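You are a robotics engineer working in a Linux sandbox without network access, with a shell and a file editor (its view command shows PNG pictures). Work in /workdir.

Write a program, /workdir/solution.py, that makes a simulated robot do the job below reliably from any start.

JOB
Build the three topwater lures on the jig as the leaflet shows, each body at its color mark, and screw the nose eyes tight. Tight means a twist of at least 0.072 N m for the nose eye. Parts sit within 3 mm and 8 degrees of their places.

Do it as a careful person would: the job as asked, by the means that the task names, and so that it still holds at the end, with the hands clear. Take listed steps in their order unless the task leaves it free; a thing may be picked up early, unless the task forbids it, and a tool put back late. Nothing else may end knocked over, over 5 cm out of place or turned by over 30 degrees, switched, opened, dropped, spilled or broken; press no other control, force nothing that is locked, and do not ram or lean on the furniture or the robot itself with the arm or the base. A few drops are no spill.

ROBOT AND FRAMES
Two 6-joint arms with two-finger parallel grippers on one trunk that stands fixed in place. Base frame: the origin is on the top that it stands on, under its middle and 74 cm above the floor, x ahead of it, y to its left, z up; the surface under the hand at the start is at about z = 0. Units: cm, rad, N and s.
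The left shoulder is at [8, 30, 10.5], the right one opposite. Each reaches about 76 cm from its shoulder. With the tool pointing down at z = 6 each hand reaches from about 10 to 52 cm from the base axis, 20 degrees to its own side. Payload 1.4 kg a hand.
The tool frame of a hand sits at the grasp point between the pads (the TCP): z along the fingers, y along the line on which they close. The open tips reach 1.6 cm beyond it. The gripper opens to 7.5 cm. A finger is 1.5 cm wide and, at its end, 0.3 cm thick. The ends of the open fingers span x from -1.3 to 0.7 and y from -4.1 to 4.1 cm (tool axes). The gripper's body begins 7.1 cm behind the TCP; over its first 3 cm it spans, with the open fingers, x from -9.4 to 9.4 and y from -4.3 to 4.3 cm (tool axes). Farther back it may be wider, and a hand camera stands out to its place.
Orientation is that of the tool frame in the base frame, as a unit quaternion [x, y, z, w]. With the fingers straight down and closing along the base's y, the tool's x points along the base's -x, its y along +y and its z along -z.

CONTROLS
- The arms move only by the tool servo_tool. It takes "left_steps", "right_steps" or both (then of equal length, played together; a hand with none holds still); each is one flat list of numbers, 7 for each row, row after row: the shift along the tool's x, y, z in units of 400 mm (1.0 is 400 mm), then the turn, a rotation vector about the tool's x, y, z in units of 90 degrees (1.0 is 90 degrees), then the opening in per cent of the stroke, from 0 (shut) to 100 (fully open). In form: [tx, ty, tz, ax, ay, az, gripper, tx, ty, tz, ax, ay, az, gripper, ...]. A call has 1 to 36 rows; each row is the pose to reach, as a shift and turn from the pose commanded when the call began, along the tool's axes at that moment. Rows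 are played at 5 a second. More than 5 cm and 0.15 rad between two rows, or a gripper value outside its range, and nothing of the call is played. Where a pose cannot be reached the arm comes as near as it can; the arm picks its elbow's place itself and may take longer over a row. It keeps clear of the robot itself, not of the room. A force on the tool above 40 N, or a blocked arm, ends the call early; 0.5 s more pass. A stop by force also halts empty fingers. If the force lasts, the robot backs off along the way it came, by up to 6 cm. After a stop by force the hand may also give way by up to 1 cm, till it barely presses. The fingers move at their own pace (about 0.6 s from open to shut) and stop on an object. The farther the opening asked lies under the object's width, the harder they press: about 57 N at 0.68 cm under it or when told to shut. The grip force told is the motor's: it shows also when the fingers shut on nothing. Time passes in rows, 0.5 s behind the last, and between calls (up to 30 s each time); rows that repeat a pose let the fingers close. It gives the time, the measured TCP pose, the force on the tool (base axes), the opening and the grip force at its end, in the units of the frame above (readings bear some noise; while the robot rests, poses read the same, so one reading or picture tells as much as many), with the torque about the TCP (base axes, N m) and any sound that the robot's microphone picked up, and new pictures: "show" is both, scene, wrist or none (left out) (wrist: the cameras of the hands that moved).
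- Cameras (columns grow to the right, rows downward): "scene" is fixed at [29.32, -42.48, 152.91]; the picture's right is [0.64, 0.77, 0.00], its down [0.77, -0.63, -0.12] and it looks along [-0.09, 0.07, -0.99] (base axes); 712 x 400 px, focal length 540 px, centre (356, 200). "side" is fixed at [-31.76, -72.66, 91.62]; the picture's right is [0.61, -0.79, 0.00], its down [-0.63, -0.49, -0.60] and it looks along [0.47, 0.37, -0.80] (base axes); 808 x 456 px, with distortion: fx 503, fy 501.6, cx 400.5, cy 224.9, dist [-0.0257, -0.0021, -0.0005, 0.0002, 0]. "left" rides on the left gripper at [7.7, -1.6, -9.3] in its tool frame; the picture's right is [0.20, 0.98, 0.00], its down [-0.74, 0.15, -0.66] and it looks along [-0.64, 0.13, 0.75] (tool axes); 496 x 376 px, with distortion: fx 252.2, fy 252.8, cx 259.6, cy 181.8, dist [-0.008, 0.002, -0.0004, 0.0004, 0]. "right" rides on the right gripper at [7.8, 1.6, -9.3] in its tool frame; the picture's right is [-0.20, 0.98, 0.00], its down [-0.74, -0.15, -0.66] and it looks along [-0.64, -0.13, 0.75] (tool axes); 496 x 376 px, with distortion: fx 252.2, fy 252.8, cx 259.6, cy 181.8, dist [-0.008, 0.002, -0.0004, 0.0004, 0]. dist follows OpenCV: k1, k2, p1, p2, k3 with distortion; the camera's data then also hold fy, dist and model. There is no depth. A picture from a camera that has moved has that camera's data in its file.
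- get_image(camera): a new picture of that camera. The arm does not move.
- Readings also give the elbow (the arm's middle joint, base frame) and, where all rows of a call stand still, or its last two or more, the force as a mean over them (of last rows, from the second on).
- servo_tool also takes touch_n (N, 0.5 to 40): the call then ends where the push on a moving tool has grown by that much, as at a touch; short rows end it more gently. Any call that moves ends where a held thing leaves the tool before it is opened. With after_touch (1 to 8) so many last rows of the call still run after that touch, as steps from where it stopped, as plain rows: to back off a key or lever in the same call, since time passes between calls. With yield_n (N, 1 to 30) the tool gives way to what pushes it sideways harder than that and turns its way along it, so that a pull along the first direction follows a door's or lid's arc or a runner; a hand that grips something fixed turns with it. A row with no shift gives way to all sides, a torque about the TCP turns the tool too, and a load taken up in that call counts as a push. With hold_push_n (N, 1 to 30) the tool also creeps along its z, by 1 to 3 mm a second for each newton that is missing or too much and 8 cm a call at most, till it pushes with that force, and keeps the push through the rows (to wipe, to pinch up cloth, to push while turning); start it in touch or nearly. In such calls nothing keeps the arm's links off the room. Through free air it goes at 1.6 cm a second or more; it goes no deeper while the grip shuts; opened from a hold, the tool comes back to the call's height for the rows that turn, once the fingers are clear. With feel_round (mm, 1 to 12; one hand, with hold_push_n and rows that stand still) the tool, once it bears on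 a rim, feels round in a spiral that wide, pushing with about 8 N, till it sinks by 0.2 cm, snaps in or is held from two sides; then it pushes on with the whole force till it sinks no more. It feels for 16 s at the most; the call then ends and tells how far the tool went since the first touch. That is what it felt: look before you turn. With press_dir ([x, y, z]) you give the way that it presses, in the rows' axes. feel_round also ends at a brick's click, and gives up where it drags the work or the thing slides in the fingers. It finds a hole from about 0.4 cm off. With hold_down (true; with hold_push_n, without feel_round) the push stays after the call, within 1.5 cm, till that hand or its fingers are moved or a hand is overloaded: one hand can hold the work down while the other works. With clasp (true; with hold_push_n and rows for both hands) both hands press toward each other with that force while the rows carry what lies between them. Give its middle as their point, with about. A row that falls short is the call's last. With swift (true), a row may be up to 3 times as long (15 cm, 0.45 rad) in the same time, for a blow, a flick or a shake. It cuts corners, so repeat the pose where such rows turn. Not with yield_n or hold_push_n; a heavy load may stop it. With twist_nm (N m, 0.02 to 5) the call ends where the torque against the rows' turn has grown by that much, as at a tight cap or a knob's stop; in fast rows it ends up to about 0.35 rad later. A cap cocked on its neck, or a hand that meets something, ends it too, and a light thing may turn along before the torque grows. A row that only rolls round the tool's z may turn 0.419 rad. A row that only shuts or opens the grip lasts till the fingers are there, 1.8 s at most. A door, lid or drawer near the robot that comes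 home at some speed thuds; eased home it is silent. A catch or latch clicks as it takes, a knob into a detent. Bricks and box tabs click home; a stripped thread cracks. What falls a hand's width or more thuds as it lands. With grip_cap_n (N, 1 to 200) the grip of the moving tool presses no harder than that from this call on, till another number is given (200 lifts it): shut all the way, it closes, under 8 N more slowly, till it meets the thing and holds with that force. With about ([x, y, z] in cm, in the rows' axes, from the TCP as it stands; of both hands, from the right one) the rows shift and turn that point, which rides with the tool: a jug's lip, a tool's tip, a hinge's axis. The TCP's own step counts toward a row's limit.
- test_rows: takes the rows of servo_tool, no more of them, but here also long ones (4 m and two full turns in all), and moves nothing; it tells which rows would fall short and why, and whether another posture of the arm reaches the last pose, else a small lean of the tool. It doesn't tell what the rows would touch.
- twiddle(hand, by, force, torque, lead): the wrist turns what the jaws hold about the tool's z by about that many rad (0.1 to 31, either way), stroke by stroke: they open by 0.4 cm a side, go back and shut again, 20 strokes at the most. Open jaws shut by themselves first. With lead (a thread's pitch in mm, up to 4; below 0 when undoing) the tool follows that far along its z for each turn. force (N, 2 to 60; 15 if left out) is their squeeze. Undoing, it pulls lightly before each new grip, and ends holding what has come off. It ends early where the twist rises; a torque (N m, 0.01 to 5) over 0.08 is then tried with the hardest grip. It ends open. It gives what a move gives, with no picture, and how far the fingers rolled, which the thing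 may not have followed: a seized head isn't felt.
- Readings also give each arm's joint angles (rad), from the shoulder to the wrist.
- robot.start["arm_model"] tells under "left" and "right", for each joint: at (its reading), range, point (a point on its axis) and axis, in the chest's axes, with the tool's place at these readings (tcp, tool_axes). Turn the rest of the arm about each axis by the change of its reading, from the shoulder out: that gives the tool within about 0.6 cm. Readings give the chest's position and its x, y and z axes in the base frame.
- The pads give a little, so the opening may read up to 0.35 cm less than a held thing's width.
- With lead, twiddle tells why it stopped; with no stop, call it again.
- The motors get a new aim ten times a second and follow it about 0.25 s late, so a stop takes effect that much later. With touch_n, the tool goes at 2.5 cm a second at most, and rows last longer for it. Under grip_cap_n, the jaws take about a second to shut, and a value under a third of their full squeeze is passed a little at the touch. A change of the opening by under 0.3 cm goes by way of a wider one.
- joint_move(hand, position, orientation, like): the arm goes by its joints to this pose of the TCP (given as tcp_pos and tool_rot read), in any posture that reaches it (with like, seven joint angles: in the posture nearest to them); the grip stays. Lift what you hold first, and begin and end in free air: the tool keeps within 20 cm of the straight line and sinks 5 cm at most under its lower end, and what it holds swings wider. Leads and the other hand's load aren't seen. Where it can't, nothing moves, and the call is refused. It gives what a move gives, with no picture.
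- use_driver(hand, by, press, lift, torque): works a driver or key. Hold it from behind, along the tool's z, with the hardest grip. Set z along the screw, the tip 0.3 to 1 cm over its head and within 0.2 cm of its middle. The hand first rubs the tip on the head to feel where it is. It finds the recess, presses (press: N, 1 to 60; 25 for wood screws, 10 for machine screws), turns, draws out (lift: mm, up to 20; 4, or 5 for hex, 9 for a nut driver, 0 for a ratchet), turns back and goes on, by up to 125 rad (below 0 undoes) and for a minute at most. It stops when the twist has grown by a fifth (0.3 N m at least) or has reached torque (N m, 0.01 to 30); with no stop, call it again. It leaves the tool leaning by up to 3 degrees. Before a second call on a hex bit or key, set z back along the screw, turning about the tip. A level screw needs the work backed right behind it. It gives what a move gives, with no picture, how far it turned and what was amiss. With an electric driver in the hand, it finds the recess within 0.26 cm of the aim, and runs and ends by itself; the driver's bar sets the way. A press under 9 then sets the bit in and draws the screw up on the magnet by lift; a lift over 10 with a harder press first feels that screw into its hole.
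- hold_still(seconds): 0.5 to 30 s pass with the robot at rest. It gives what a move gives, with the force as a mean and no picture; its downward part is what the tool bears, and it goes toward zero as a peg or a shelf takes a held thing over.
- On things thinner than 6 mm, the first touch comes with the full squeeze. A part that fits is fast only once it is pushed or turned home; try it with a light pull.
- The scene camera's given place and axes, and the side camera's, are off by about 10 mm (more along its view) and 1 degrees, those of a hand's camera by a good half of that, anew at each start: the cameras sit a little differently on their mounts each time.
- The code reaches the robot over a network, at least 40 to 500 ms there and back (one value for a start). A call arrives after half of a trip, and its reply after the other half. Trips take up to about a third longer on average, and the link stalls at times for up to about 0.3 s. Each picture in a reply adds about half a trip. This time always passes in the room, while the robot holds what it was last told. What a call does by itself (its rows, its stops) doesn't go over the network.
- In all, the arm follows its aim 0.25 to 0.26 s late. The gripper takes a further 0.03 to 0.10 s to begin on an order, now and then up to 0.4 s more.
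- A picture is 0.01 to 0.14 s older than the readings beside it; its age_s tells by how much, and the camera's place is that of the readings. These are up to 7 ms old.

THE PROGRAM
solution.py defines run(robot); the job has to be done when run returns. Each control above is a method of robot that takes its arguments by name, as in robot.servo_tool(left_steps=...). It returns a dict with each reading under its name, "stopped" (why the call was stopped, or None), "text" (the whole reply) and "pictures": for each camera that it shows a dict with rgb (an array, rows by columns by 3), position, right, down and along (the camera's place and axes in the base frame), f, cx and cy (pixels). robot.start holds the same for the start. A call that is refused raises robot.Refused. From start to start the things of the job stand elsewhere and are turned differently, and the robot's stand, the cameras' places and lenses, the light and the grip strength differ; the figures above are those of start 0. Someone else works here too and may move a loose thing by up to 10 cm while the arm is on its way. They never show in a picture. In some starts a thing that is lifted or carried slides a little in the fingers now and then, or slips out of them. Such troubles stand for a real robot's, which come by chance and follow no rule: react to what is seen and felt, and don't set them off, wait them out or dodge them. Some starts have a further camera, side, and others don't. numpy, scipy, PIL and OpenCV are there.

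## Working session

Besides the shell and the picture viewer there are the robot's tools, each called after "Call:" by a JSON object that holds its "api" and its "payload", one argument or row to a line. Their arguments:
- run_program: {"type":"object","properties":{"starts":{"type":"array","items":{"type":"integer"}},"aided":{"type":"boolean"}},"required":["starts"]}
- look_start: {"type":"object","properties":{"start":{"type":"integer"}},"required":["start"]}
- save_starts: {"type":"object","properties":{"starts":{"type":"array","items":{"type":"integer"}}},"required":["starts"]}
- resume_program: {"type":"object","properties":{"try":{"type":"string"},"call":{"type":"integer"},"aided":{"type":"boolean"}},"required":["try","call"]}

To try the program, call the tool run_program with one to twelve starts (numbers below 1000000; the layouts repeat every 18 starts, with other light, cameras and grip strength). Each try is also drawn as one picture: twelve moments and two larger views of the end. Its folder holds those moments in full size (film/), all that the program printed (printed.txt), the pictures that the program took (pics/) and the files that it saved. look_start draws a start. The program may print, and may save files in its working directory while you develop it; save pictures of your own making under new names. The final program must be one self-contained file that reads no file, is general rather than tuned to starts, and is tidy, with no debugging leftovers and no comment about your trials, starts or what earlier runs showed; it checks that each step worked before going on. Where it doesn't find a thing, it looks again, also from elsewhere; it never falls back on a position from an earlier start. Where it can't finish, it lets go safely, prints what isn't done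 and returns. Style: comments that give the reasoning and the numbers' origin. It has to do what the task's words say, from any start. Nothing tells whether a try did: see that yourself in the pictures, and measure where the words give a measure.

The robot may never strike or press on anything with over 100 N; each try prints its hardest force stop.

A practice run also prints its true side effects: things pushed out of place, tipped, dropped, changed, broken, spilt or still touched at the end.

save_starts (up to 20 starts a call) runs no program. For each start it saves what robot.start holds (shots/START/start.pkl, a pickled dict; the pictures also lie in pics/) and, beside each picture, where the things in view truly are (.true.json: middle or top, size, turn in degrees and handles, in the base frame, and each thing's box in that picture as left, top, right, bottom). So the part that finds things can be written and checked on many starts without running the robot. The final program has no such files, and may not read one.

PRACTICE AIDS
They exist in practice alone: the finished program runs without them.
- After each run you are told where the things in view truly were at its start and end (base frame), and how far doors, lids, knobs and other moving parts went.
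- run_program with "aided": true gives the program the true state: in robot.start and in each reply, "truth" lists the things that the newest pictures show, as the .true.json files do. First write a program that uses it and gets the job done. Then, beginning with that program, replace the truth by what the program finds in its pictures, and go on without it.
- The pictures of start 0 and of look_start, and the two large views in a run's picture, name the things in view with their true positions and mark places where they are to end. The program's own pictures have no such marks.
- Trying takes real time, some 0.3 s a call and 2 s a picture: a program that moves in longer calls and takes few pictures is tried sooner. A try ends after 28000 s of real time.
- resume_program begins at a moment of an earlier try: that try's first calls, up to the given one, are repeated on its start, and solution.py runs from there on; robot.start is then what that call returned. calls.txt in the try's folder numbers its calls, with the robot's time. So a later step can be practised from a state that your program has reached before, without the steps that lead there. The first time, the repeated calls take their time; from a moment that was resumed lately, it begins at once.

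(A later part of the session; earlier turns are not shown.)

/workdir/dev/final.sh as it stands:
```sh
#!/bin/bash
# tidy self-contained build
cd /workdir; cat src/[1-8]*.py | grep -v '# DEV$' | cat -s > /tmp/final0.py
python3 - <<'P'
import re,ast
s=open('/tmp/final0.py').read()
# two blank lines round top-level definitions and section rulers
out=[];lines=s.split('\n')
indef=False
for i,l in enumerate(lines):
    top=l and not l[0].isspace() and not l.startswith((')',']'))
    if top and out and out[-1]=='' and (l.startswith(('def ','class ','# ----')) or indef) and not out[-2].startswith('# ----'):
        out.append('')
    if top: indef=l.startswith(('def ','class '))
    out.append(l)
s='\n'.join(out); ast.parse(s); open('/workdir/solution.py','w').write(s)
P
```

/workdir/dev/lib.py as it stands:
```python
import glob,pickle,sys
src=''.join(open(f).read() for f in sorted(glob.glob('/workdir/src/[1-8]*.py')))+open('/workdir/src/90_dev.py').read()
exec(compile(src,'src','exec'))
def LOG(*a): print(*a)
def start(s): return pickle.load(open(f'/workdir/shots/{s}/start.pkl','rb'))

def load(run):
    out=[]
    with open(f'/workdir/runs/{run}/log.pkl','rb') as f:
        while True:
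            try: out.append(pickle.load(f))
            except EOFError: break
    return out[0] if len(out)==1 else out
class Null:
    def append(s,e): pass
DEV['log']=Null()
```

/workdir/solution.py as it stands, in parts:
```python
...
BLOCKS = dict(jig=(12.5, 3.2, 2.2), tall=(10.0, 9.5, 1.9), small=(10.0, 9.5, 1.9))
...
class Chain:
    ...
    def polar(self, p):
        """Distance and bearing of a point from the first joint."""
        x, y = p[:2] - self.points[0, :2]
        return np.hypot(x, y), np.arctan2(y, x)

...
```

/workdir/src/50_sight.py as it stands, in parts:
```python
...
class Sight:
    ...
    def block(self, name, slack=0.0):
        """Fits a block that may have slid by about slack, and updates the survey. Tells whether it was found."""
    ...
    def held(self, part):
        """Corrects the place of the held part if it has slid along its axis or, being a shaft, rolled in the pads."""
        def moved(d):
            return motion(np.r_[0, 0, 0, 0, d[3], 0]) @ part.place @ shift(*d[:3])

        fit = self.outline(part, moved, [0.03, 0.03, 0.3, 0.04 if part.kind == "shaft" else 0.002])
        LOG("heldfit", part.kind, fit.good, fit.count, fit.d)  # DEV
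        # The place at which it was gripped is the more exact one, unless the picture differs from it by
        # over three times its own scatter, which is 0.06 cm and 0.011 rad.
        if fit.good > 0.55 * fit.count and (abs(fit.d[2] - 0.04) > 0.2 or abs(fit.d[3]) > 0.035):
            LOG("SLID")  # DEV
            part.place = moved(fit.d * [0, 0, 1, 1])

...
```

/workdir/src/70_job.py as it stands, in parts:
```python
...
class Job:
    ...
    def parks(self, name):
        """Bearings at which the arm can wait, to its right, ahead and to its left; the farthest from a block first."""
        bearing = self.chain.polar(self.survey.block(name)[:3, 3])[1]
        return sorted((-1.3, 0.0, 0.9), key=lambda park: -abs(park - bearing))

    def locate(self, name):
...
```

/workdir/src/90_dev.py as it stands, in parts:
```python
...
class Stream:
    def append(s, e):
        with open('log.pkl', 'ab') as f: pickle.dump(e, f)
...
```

View /workdir/pics/a.png

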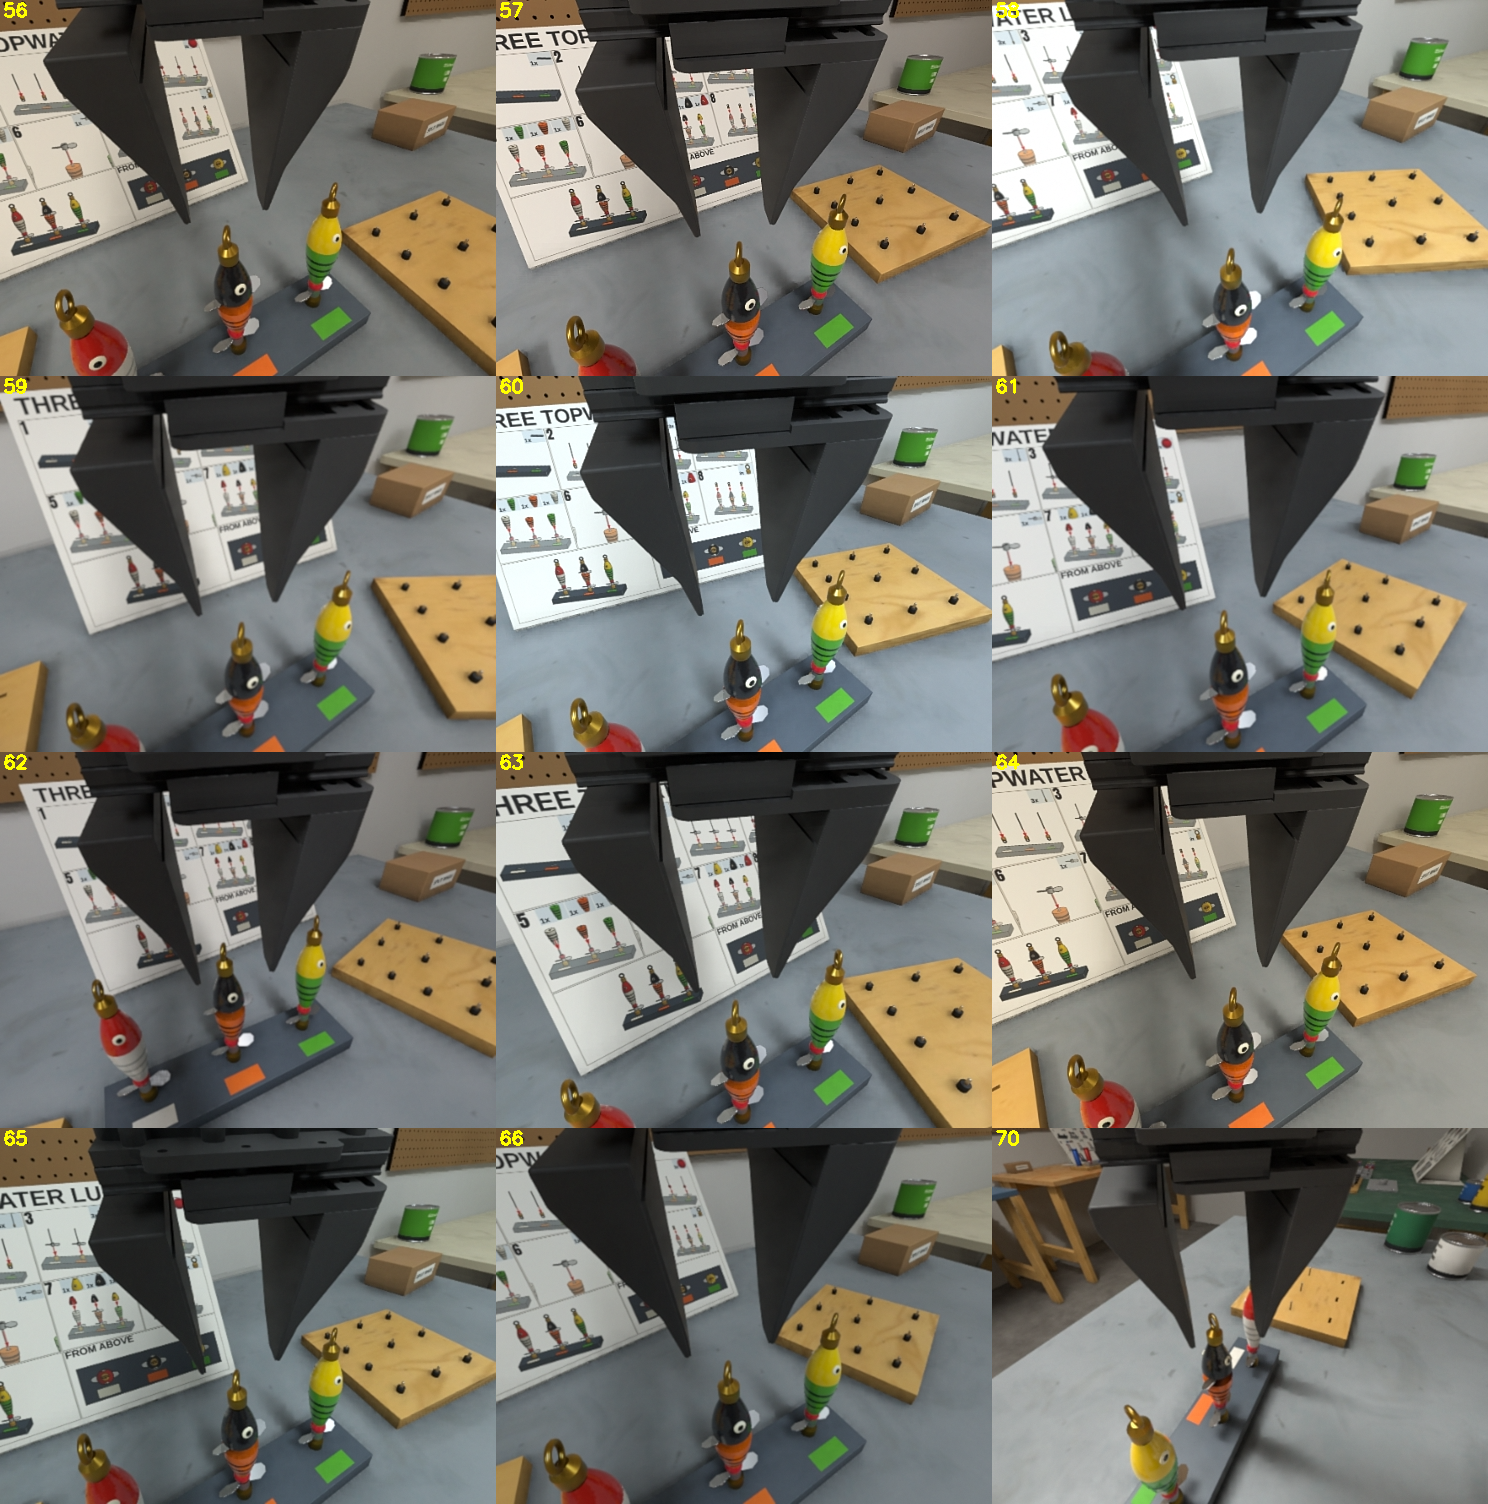

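```bash
cd /workdir; grep -E "poke|heldfit|SLID|home|STEP|grip error" runs/020_start66/log.txt | sed -n 7,26p | cut -c1-120; echo; grep -A12 -B6 SLID runs/020_start70/log.txt | grep -v block | cut -c1-120; python3 - <<'E'
import glob,re,numpy as np
rows=[]
for f in sorted(glob.glob('runs/019_*/log.txt')+glob.glob('runs/020_*/log.txt')):
    slid=False;poked=False
    for l in open(f):
        if 'STEP' in l: slid=poked=False
        if 'poke' in l: poked=True
        if 'heldfit shaft' in l and not slid:
            d=np.array(l.split('[')[2].strip(' ]\n').split(),float);rows.append((f[5:16],l.split()[0],poked,*d))
        if 'SLID' in l: slid=True
for pk in (False,True):
    a=np.array([r[3:] for r in rows if r[2]==pk]);print(pk,len(a),np.median(a,0),a.std(0));k=np.polyfit(a[:,2],a[:,3],1);print(k)
    e=a[:,3]-0.115*a[:,2];print(np.percentile(e,[0,1,5,50,95,99,100]).round(4),np.percentile(a[:,2],[0,1,5,50,95,99,100]).round(3))
for r in rows:
    if abs(r[6]-.115*r[5])>0.012 or abs(r[5])>.22: print(r)
E
```

```text
[23] home [ 0.037 -0.051  2.175]
[24] STEP ('shaft', None, 'orange') 66.5
[33] grip error [-0.063  0.029  0.026]
[35] heldfit shaft 45 48 [-0.018 -0.003 -0.335  0.012]
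[35] SLID
[36] heldfit shaft 45 48 [-0.01   0.004 -0.127 -0.012]
[38] poke [0. 0. 0.] [-0.002 -0.03   3.748]
[40] poke [0.    0.035 0.   ] [-0.034  0.017  3.748]
[44] poke [0.035 0.07  0.   ] [0.069 0.107 3.782]
[48] poke [0.035 0.035 0.   ] [0.008 0.07  3.75 ]
[48] heldfit shaft 42 48 [-0.008  0.004 -0.222 -0.016]
[48] SLID
[53] poke [ 0.   -0.07  0.  ] [-0.046 -0.032  3.23 ]
[54] heldfit shaft 45 48 [-0.008 -0.     0.15   0.006]
[54] home [ 0.041 -0.047  2.186]
[55] STEP ('shaft', None, 'white') 112.4
[65] grip error [-0.203  0.001 -0.141]
[67] heldfit shaft 47 48 [-0.     0.003  0.026 -0.003]
[68] heldfit shaft 39 48 [-0.005 -0.003  0.004 -0.006]
[72] poke [0. 0. 0.] [-0.063 -0.064  3.195]

[289] standing head yellow tall 41 48 [ 0.052  0.04   0.044 -0.   ]
[292] grip error [0.031 0.047 0.089]
[292] held gripped head w 2.41 None
[294] heldfit head 25 41 [ 0.015 -0.039 -0.289  0.   ]
[294] SLID
[294] held carried head w 2.35 None
[299]   down 14.15 [0. 0.] [-0.034  0.151 14.085]
[300]   down 13.89 [0. 0.] [ 0.021  0.139 13.737]
[301]   down 13.63 [0. 0.] [ 0.081 -0.058 13.605]
[302]   down 13.37 [0. 0.] [-0.048  0.108 13.414]
[302] turn [ 27.5 -25.5] 10.62 10.52
[307] standing head yellow jig 29 48 [0.115 0.048 0.038 0.027]
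[307] STEP ('head', 'black', 'orange') 653.9
[307] grasp head black 0.68 [50. 21. -6.]
False 123 [-0.005  0.001  0.035  0.002] [0.00937433 0.00619826 0.08574396 0.01006746]
[ 0.09162887 -0.0002757 ]
[-0.0206 -0.0086 -0.0064 -0.0015  0.0045  0.0242  0.0505] [-0.335 -0.205 -0.089  0.035  0.155  0.25   0.266]
True 59 [-0.009 -0.002  0.1    0.011] [0.00929086 0.0050197  0.06809151 0.0071902 ]
[0.06427035 0.00496902]
[-0.0052 -0.0046 -0.004  -0.0009  0.0081  0.0322  0.0349] [-0.141 -0.086 -0.023  0.1    0.166  0.188  0.209]
('019_start52', '[80]', False, np.float64(-0.005), np.float64(0.0), np.float64(-0.212), np.float64(-0.045))
('020_start57', '[34]', False, np.float64(-0.015), np.float64(-0.004), np.float64(0.266), np.float64(0.033))
('020_start60', '[41]', False, np.float64(-0.029), np.float64(-0.006), np.float64(0.262), np.float64(0.03))
('020_start64', '[50]', False, np.float64(0.001), np.float64(-0.001), np.float64(-0.149), np.float64(0.007))
('020_start64', '[51]', False, np.float64(-0.005), np.float64(-0.007), np.float64(-0.158), np.float64(0.006))
('020_start64', '[57]', True, np.float64(-0.006), np.float64(-0.008), np.float64(-0.141), np.float64(0.014))
('020_start66', '[35]', False, np.float64(-0.018), np.float64(-0.003), np.float64(-0.335), np.float64(0.012))
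('020_start70', '[42]', True, np.float64(-0.001), np.float64(0.004), np.float64(0.012), np.float64(0.014))
('020_start70', '[60]', True, np.float64(0.023), np.float64(-0.018), np.float64(-0.008), np.float64(0.034))
```

```bash
cd /workdir; grep -E "STEP \('prop|grasp prop|turn|standing prop|heldfit prop" runs/020_start70/log.txt | head -24 | cut -c1-120; cat dev/yaws.py; dev/py dev/yaws.py 019 | cut -c1-200 | tail -30
```

```text
[61] STEP ('propeller', None, 'green') 166.6
[61] grasp propeller None 1.01 [ 10. 135.   5.]
[65] standing propeller None small 42 46 [-0.034  0.034  0.02   0.002]
[70] heldfit propeller 22 32 [ 0.014  0.005 -0.004  0.   ]
[75] turn [230. -48.] 7.1499999999999995 3.62
[81] standing propeller None jig 33 46 [-0.07   0.083 -0.002  0.012]
[81] STEP ('propeller', None, 'orange') 210.5
[81] grasp propeller None 0.84 [ 30. 135.  -5.]
[85] standing propeller None small 30 39 [ 0.034 -0.01   0.018 -0.033]
[91] heldfit propeller 18 24 [ 0.008  0.031  0.058 -0.   ]
[100] turn [220. -38.] 10.363636363636363 3.62
[104] standing propeller None jig 35 45 [-0.055  0.047  0.011  0.133]
[104] STEP ('propeller', None, 'white') 257.5
[104] grasp propeller None 0.99 [ 10. 135. -15.]
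[108] standing propeller None small 44 46 [-0.007  0.022  0.025 -0.001]
[114] heldfit propeller 27 32 [0.024 0.014 0.017 0.001]
[123] turn [210. -28.] 8.068181818181817 3.62
[127] standing propeller None jig 33 47 [-0.012 -0.007  0.03   0.15 ]
[145] turn [-40.   0.] 7.1499999999999995 4.62
[168] turn [-70.   0.] 7.1499999999999995 4.62
[190] turn [-90.   0.] 7.6090909090909085 4.62
[216] turn [10.  0.] 9.299999999999999 5.720000000000001
[239] turn [20.  0.] 5.82 5.720000000000001
[259] turn [10.  0.] 6.3999999999999995 5.720000000000001
import sys; sys.path.insert(0,'dev')
from lib import *
import re
for run in sys.argv[1:]:
    steps={int(m[1]):m[2][:2]+m[3][0] for m in re.finditer(r"\[(\d+)\] STEP \('(\w+)', \S+, '(\w+)'",open(f'runs/{run}/log.txt').read())}
    H={};cur='';tag='';L=load(run);J=[t for t in L[0][2]['truth'] if t['name']=='lure jig'][0];JT=shift(*J['centre'][:2])@spin(np.radians(J['yaw']))
    for e in L[1:]:
        if e[0] in('draw','held','stand'): continue
        cur=steps.get(e[1]-1,cur)
        if not e[3].get('pictures'): continue
        for t in e[3].get('truth') or []:
            p=apply(inv(JT),t['centre'])
            for m,xy in SLOTS.items():
                if norm(p[:2]-xy)<.5 and any(k in t['name'] for k in('shaft','prop','head')):
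                    k=m[0]+'-'+t['name'].split()[-1][:4]+('2' if 'prop' in t['name'] and any(a[:2]=='bo' for n,a in steps.items() if n<e[1]) and p[2]>8 else '')
                    y=int(round(wrap(t['yaw']-J['yaw'],180)));h=H.setdefault(k,[])
                    if not h or abs(h[-1][0]-y)>1: h.append((y,cur,e[1],p[2]))
    print(run)
    for k in sorted(H): print('  ',k,' '.join(f'{y}@{c}{n}'+(f'(z{z:.0f})' if 'prop' in k else '') for y,c,n,z in H[k]))Traceback (most recent call last):
  File "/workdir/dev/yaws.py", line 5, in <module>
    steps={int(m[1]):m[2][:2]+m[3][0] for m in re.finditer(r"\[(\d+)\] STEP \('(\w+)', \S+, '(\w+)'",open(f'runs/{run}/log.txt').read())}
                                                                                                     ~~~~^^^^^^^^^^^^^^^^^^^^^^^
FileNotFoundError: [Errno 2] No such file or directory: 'runs/019/log.txt'
```

```bash
cd /workdir; grep -h "standing propeller None jig" runs/019_*/log.txt runs/020_*/log.txt | awk '{gsub(/[\[\]]/,""); printf "%.0f ", $NF*57.3}'; echo; dev/py dev/yaws.py 019_start44 019_start46 019_start52 | grep -E "prop|start" | cut -c1-200
```

```text
1 0 -0 0 2 0 0 -1 0 -2 0 -1 -2 -0 1 -0 -3 0 2 -2 0 3 2 0 1 1 -1 0 -0 -0 -4 -3 0 1 -0 1 3 1 -0 1 1 -1 -4 -2 1 -2 -2 -0 1 -1 -1 -0 -1 0 -1 -0 -0 -4 -1 -1 1 -0 -5 1 1 0 -1 -0 -1 0 1 -1 -0 -1 1 -0 0 -1 0 -0 1 8 9 1 
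019_start44
   g-prop 60@prg132(z16) 3@prg146(z4)
   o-prop 80@pro155(z16) 1@pro169(z4) 3@boo300(z4) 0@eyo489(z4)
   o-prop2 80@pro332(z16) 2@pro342(z10) -2@eyo489(z10)
   w-prop -80@prw179(z16) 2@prw193(z4) -1@eyw551(z4) 3@eyw593(z4)
019_start46
   g-prop 50@prg94(z16) 1@prg105(z4) -6@eyg386(z4) -2@eyg428(z4)
   o-prop 69@pro123(z16) 0@pro134(z4) -4@eyo449(z4)
   o-prop2 69@pro286(z16) 1@pro298(z10) -2@eyo449(z10)
   w-prop -81@prw146(z16) 2@prw156(z4) -2@eyw525(z4) 1@eyw568(z4)
019_start52
   g-prop 50@prg98(z16) 1@prg109(z4) -2@eyg436(z4) 1@eyg483(z4)
   o-prop 39@pro120(z16) 1@pro133(z4) -3@eyo558(z4)
   o-prop2 39@pro300(z16) -2@pro314(z10) -6@eyo558(z10)
   w-prop 28@prw144(z16) -3@prw159(z4) -7@eyw580(z4)
```

```bash
cd /workdir; python3 - <<'E'
def sub(p,a,b):
    s=open(p).read(); assert s.count(a)==1,(p,a,s.count(a)); open(p,'w').write(s.replace(a,b))
sub('src/50_sight.py','''        # The place at which it was gripped is the more exact one, unless the picture differs from it by
        # over three times its own scatter, which is 0.06 cm and 0.011 rad.
        if fit.good > 0.55 * fit.count and (abs(fit.d[2] - 0.04) > 0.2 or abs(fit.d[3]) > 0.035):
''','''        # The place at which it was gripped is the more exact one, unless the picture differs from it by more than
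        # its own scatter. That is greatest along the line of sight, where 1 cm of slide goes with 0.11 rad of roll.
        slide, roll = fit.d[2:]
        if fit.good > 0.55 * fit.count and not (-0.16 < slide < 0.35 and abs(roll - 0.11 * slide) < 0.03):
''')
sub('src/70_job.py','''        """Bearings at which the arm can wait, to its right, ahead and to its left; the farthest from a block first."""
        bearing = self.chain.polar(self.survey.block(name)[:3, 3])[1]
        return sorted((-1.3, 0.0, 0.9), key=lambda park: -abs(park - bearing))
''','''        """Bearings at which the arm can wait off a block, the farthest first: over the others, or straight ahead.

        They are kept within 1.2 rad, short of the mast on the one side and of what stands behind the arm on the other.
        """
        bearings = {other: self.chain.polar(self.survey.block(other)[:3, 3])[1] for other in BLOCKS}
        own = bearings.pop(name)
        return sorted(np.clip([*bearings.values(), 0.0], -1.2, 1.2), key=lambda park: -abs(park - own))
''')
E
for a in "0" "16" "16 moved" "3 moved" "16 giveup"; do dev/py dev/mock.py $a | grep -v "^turn\|^started\|^back\|^RECOVER\|tight" | cut -c1-150 | tail -2; done; dev/final.sh; awk 'length>120' solution.py; grep -n "LOG\|DEV\|HELD\|DRAW\|STAND(" solution.py; python3 - <<'E'
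import ast,re
s=open('/workdir/solution.py').read();t=ast.parse(s)
names=[n.name for n in ast.walk(t) if isinstance(n,(ast.FunctionDef,ast.ClassDef))]+[x.id for n in t.body if isinstance(n,ast.Assign) for x in n.targets if isinstance(x,ast.Name)]+[a.name for n in t.body if isinstance(n,(ast.Import,ast.ImportFrom)) for a in n.names]
print([n for n in names if len(re.findall(r'\b'+n+r'\b',s))<2])
import importlib.util
sp=importlib.util.spec_from_file_location('s','/workdir/solution.py');m=importlib.util.module_from_spec(sp);sp.loader.exec_module(m);print(m.run)
E
sed -n 1,25p solution.py; tail -45 solution.py; cp solution.py dev/final_021.py
```

```text
The three lures are built.
0 calls 468 t 1035.400000000002
The three lures are built.
16 calls 482 t 1060.200000000001
The three lures are built.
16 calls 499 t 1140.9999999999995
The three lures are built.
3 calls 483 t 1101.2000000000003
Stopped: no. Not done: propeller at the green mark, propeller at the orange mark, propeller at the white mark, bead at the green mark, bead at the ora
16 calls 65 t 172.40000000000003
[]
<function run at 0x7f5b39596fc0>
"""Builds the three topwater lures on the jig with the right arm.

The fixed camera gives the rough places of the jig and the two parts boards. The hand camera, calibrated
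on the fingers, then fits their edges before each pick and each placing; a Kalman filter turns these fits
into the blocks' places and the arm's own errors, to about a millimetre. Shafts and bores are found from
there by light pokes, and each nose eye is turned till the wrist reads that it is tight.
"""
from collections import namedtuple

import cv2
import numpy as np
from numpy.linalg import inv, norm
from scipy.ndimage import gaussian_filter, gaussian_filter1d
from scipy.spatial import ConvexHull
from scipy.spatial.transform import Rotation


# ---------------------------------------------------------------- geometry (cm, rad; poses are 4x4)

UP = np.array([0.0, 0.0, 1.0])
deg = np.radians


def unit(v):
    v = np.asarray(v, float)
                return
            except Missing:
                raise
            except Stuck as mishap:
                trouble = mishap
        raise trouble

    def review(self):
        """Checks that each lure still stands in its slot, by its head."""
        for stack in self.stacks.values():
            self.inspect(stack[-2])

    def let_go(self):
        """Sets a part that is still held back on its pin, and takes the hand out of the way."""
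        for part in self.parts:
            if part.host == "hand":
                def tool(z):
                    return shift(z=z) @ self.survey.block(part.board) @ part.home @ inv(part.place)

                self.plan.travel(tool(Style(part).lift), settle=True, look=True)
                self.sight.block(part.board, 0.1)
                self.arm.creep(tool(0.1))
                part.host, part.place = part.board, part.home
        self.arm.grip(4.2)
        park = self.parks("jig")[0]
        self.plan.travel(self.plan.at(20, park, 22, park))


def run(robot):
    job, todo = Job(robot), list(STEPS)
    try:
        job.survey_table()
        while todo:
            job.step(*todo[0])
            del todo[0]
        job.review()
        print("The three lures are built.")
    except Exception as trouble:        # whatever went wrong, the hand is not to stay on the work
        left = ", ".join(f"{kind} at the {mark} mark" for kind, _, mark in todo)
        print(f"Stopped: {trouble}. Not done: {left or 'the last check'}.")
    for _ in range(2):      # after a stop the arm has backed off, so a second go may pass
        try:
            return job.let_go()
        except Stuck as trouble:
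            print(f"The hand could not be taken clear: {trouble}.")
```

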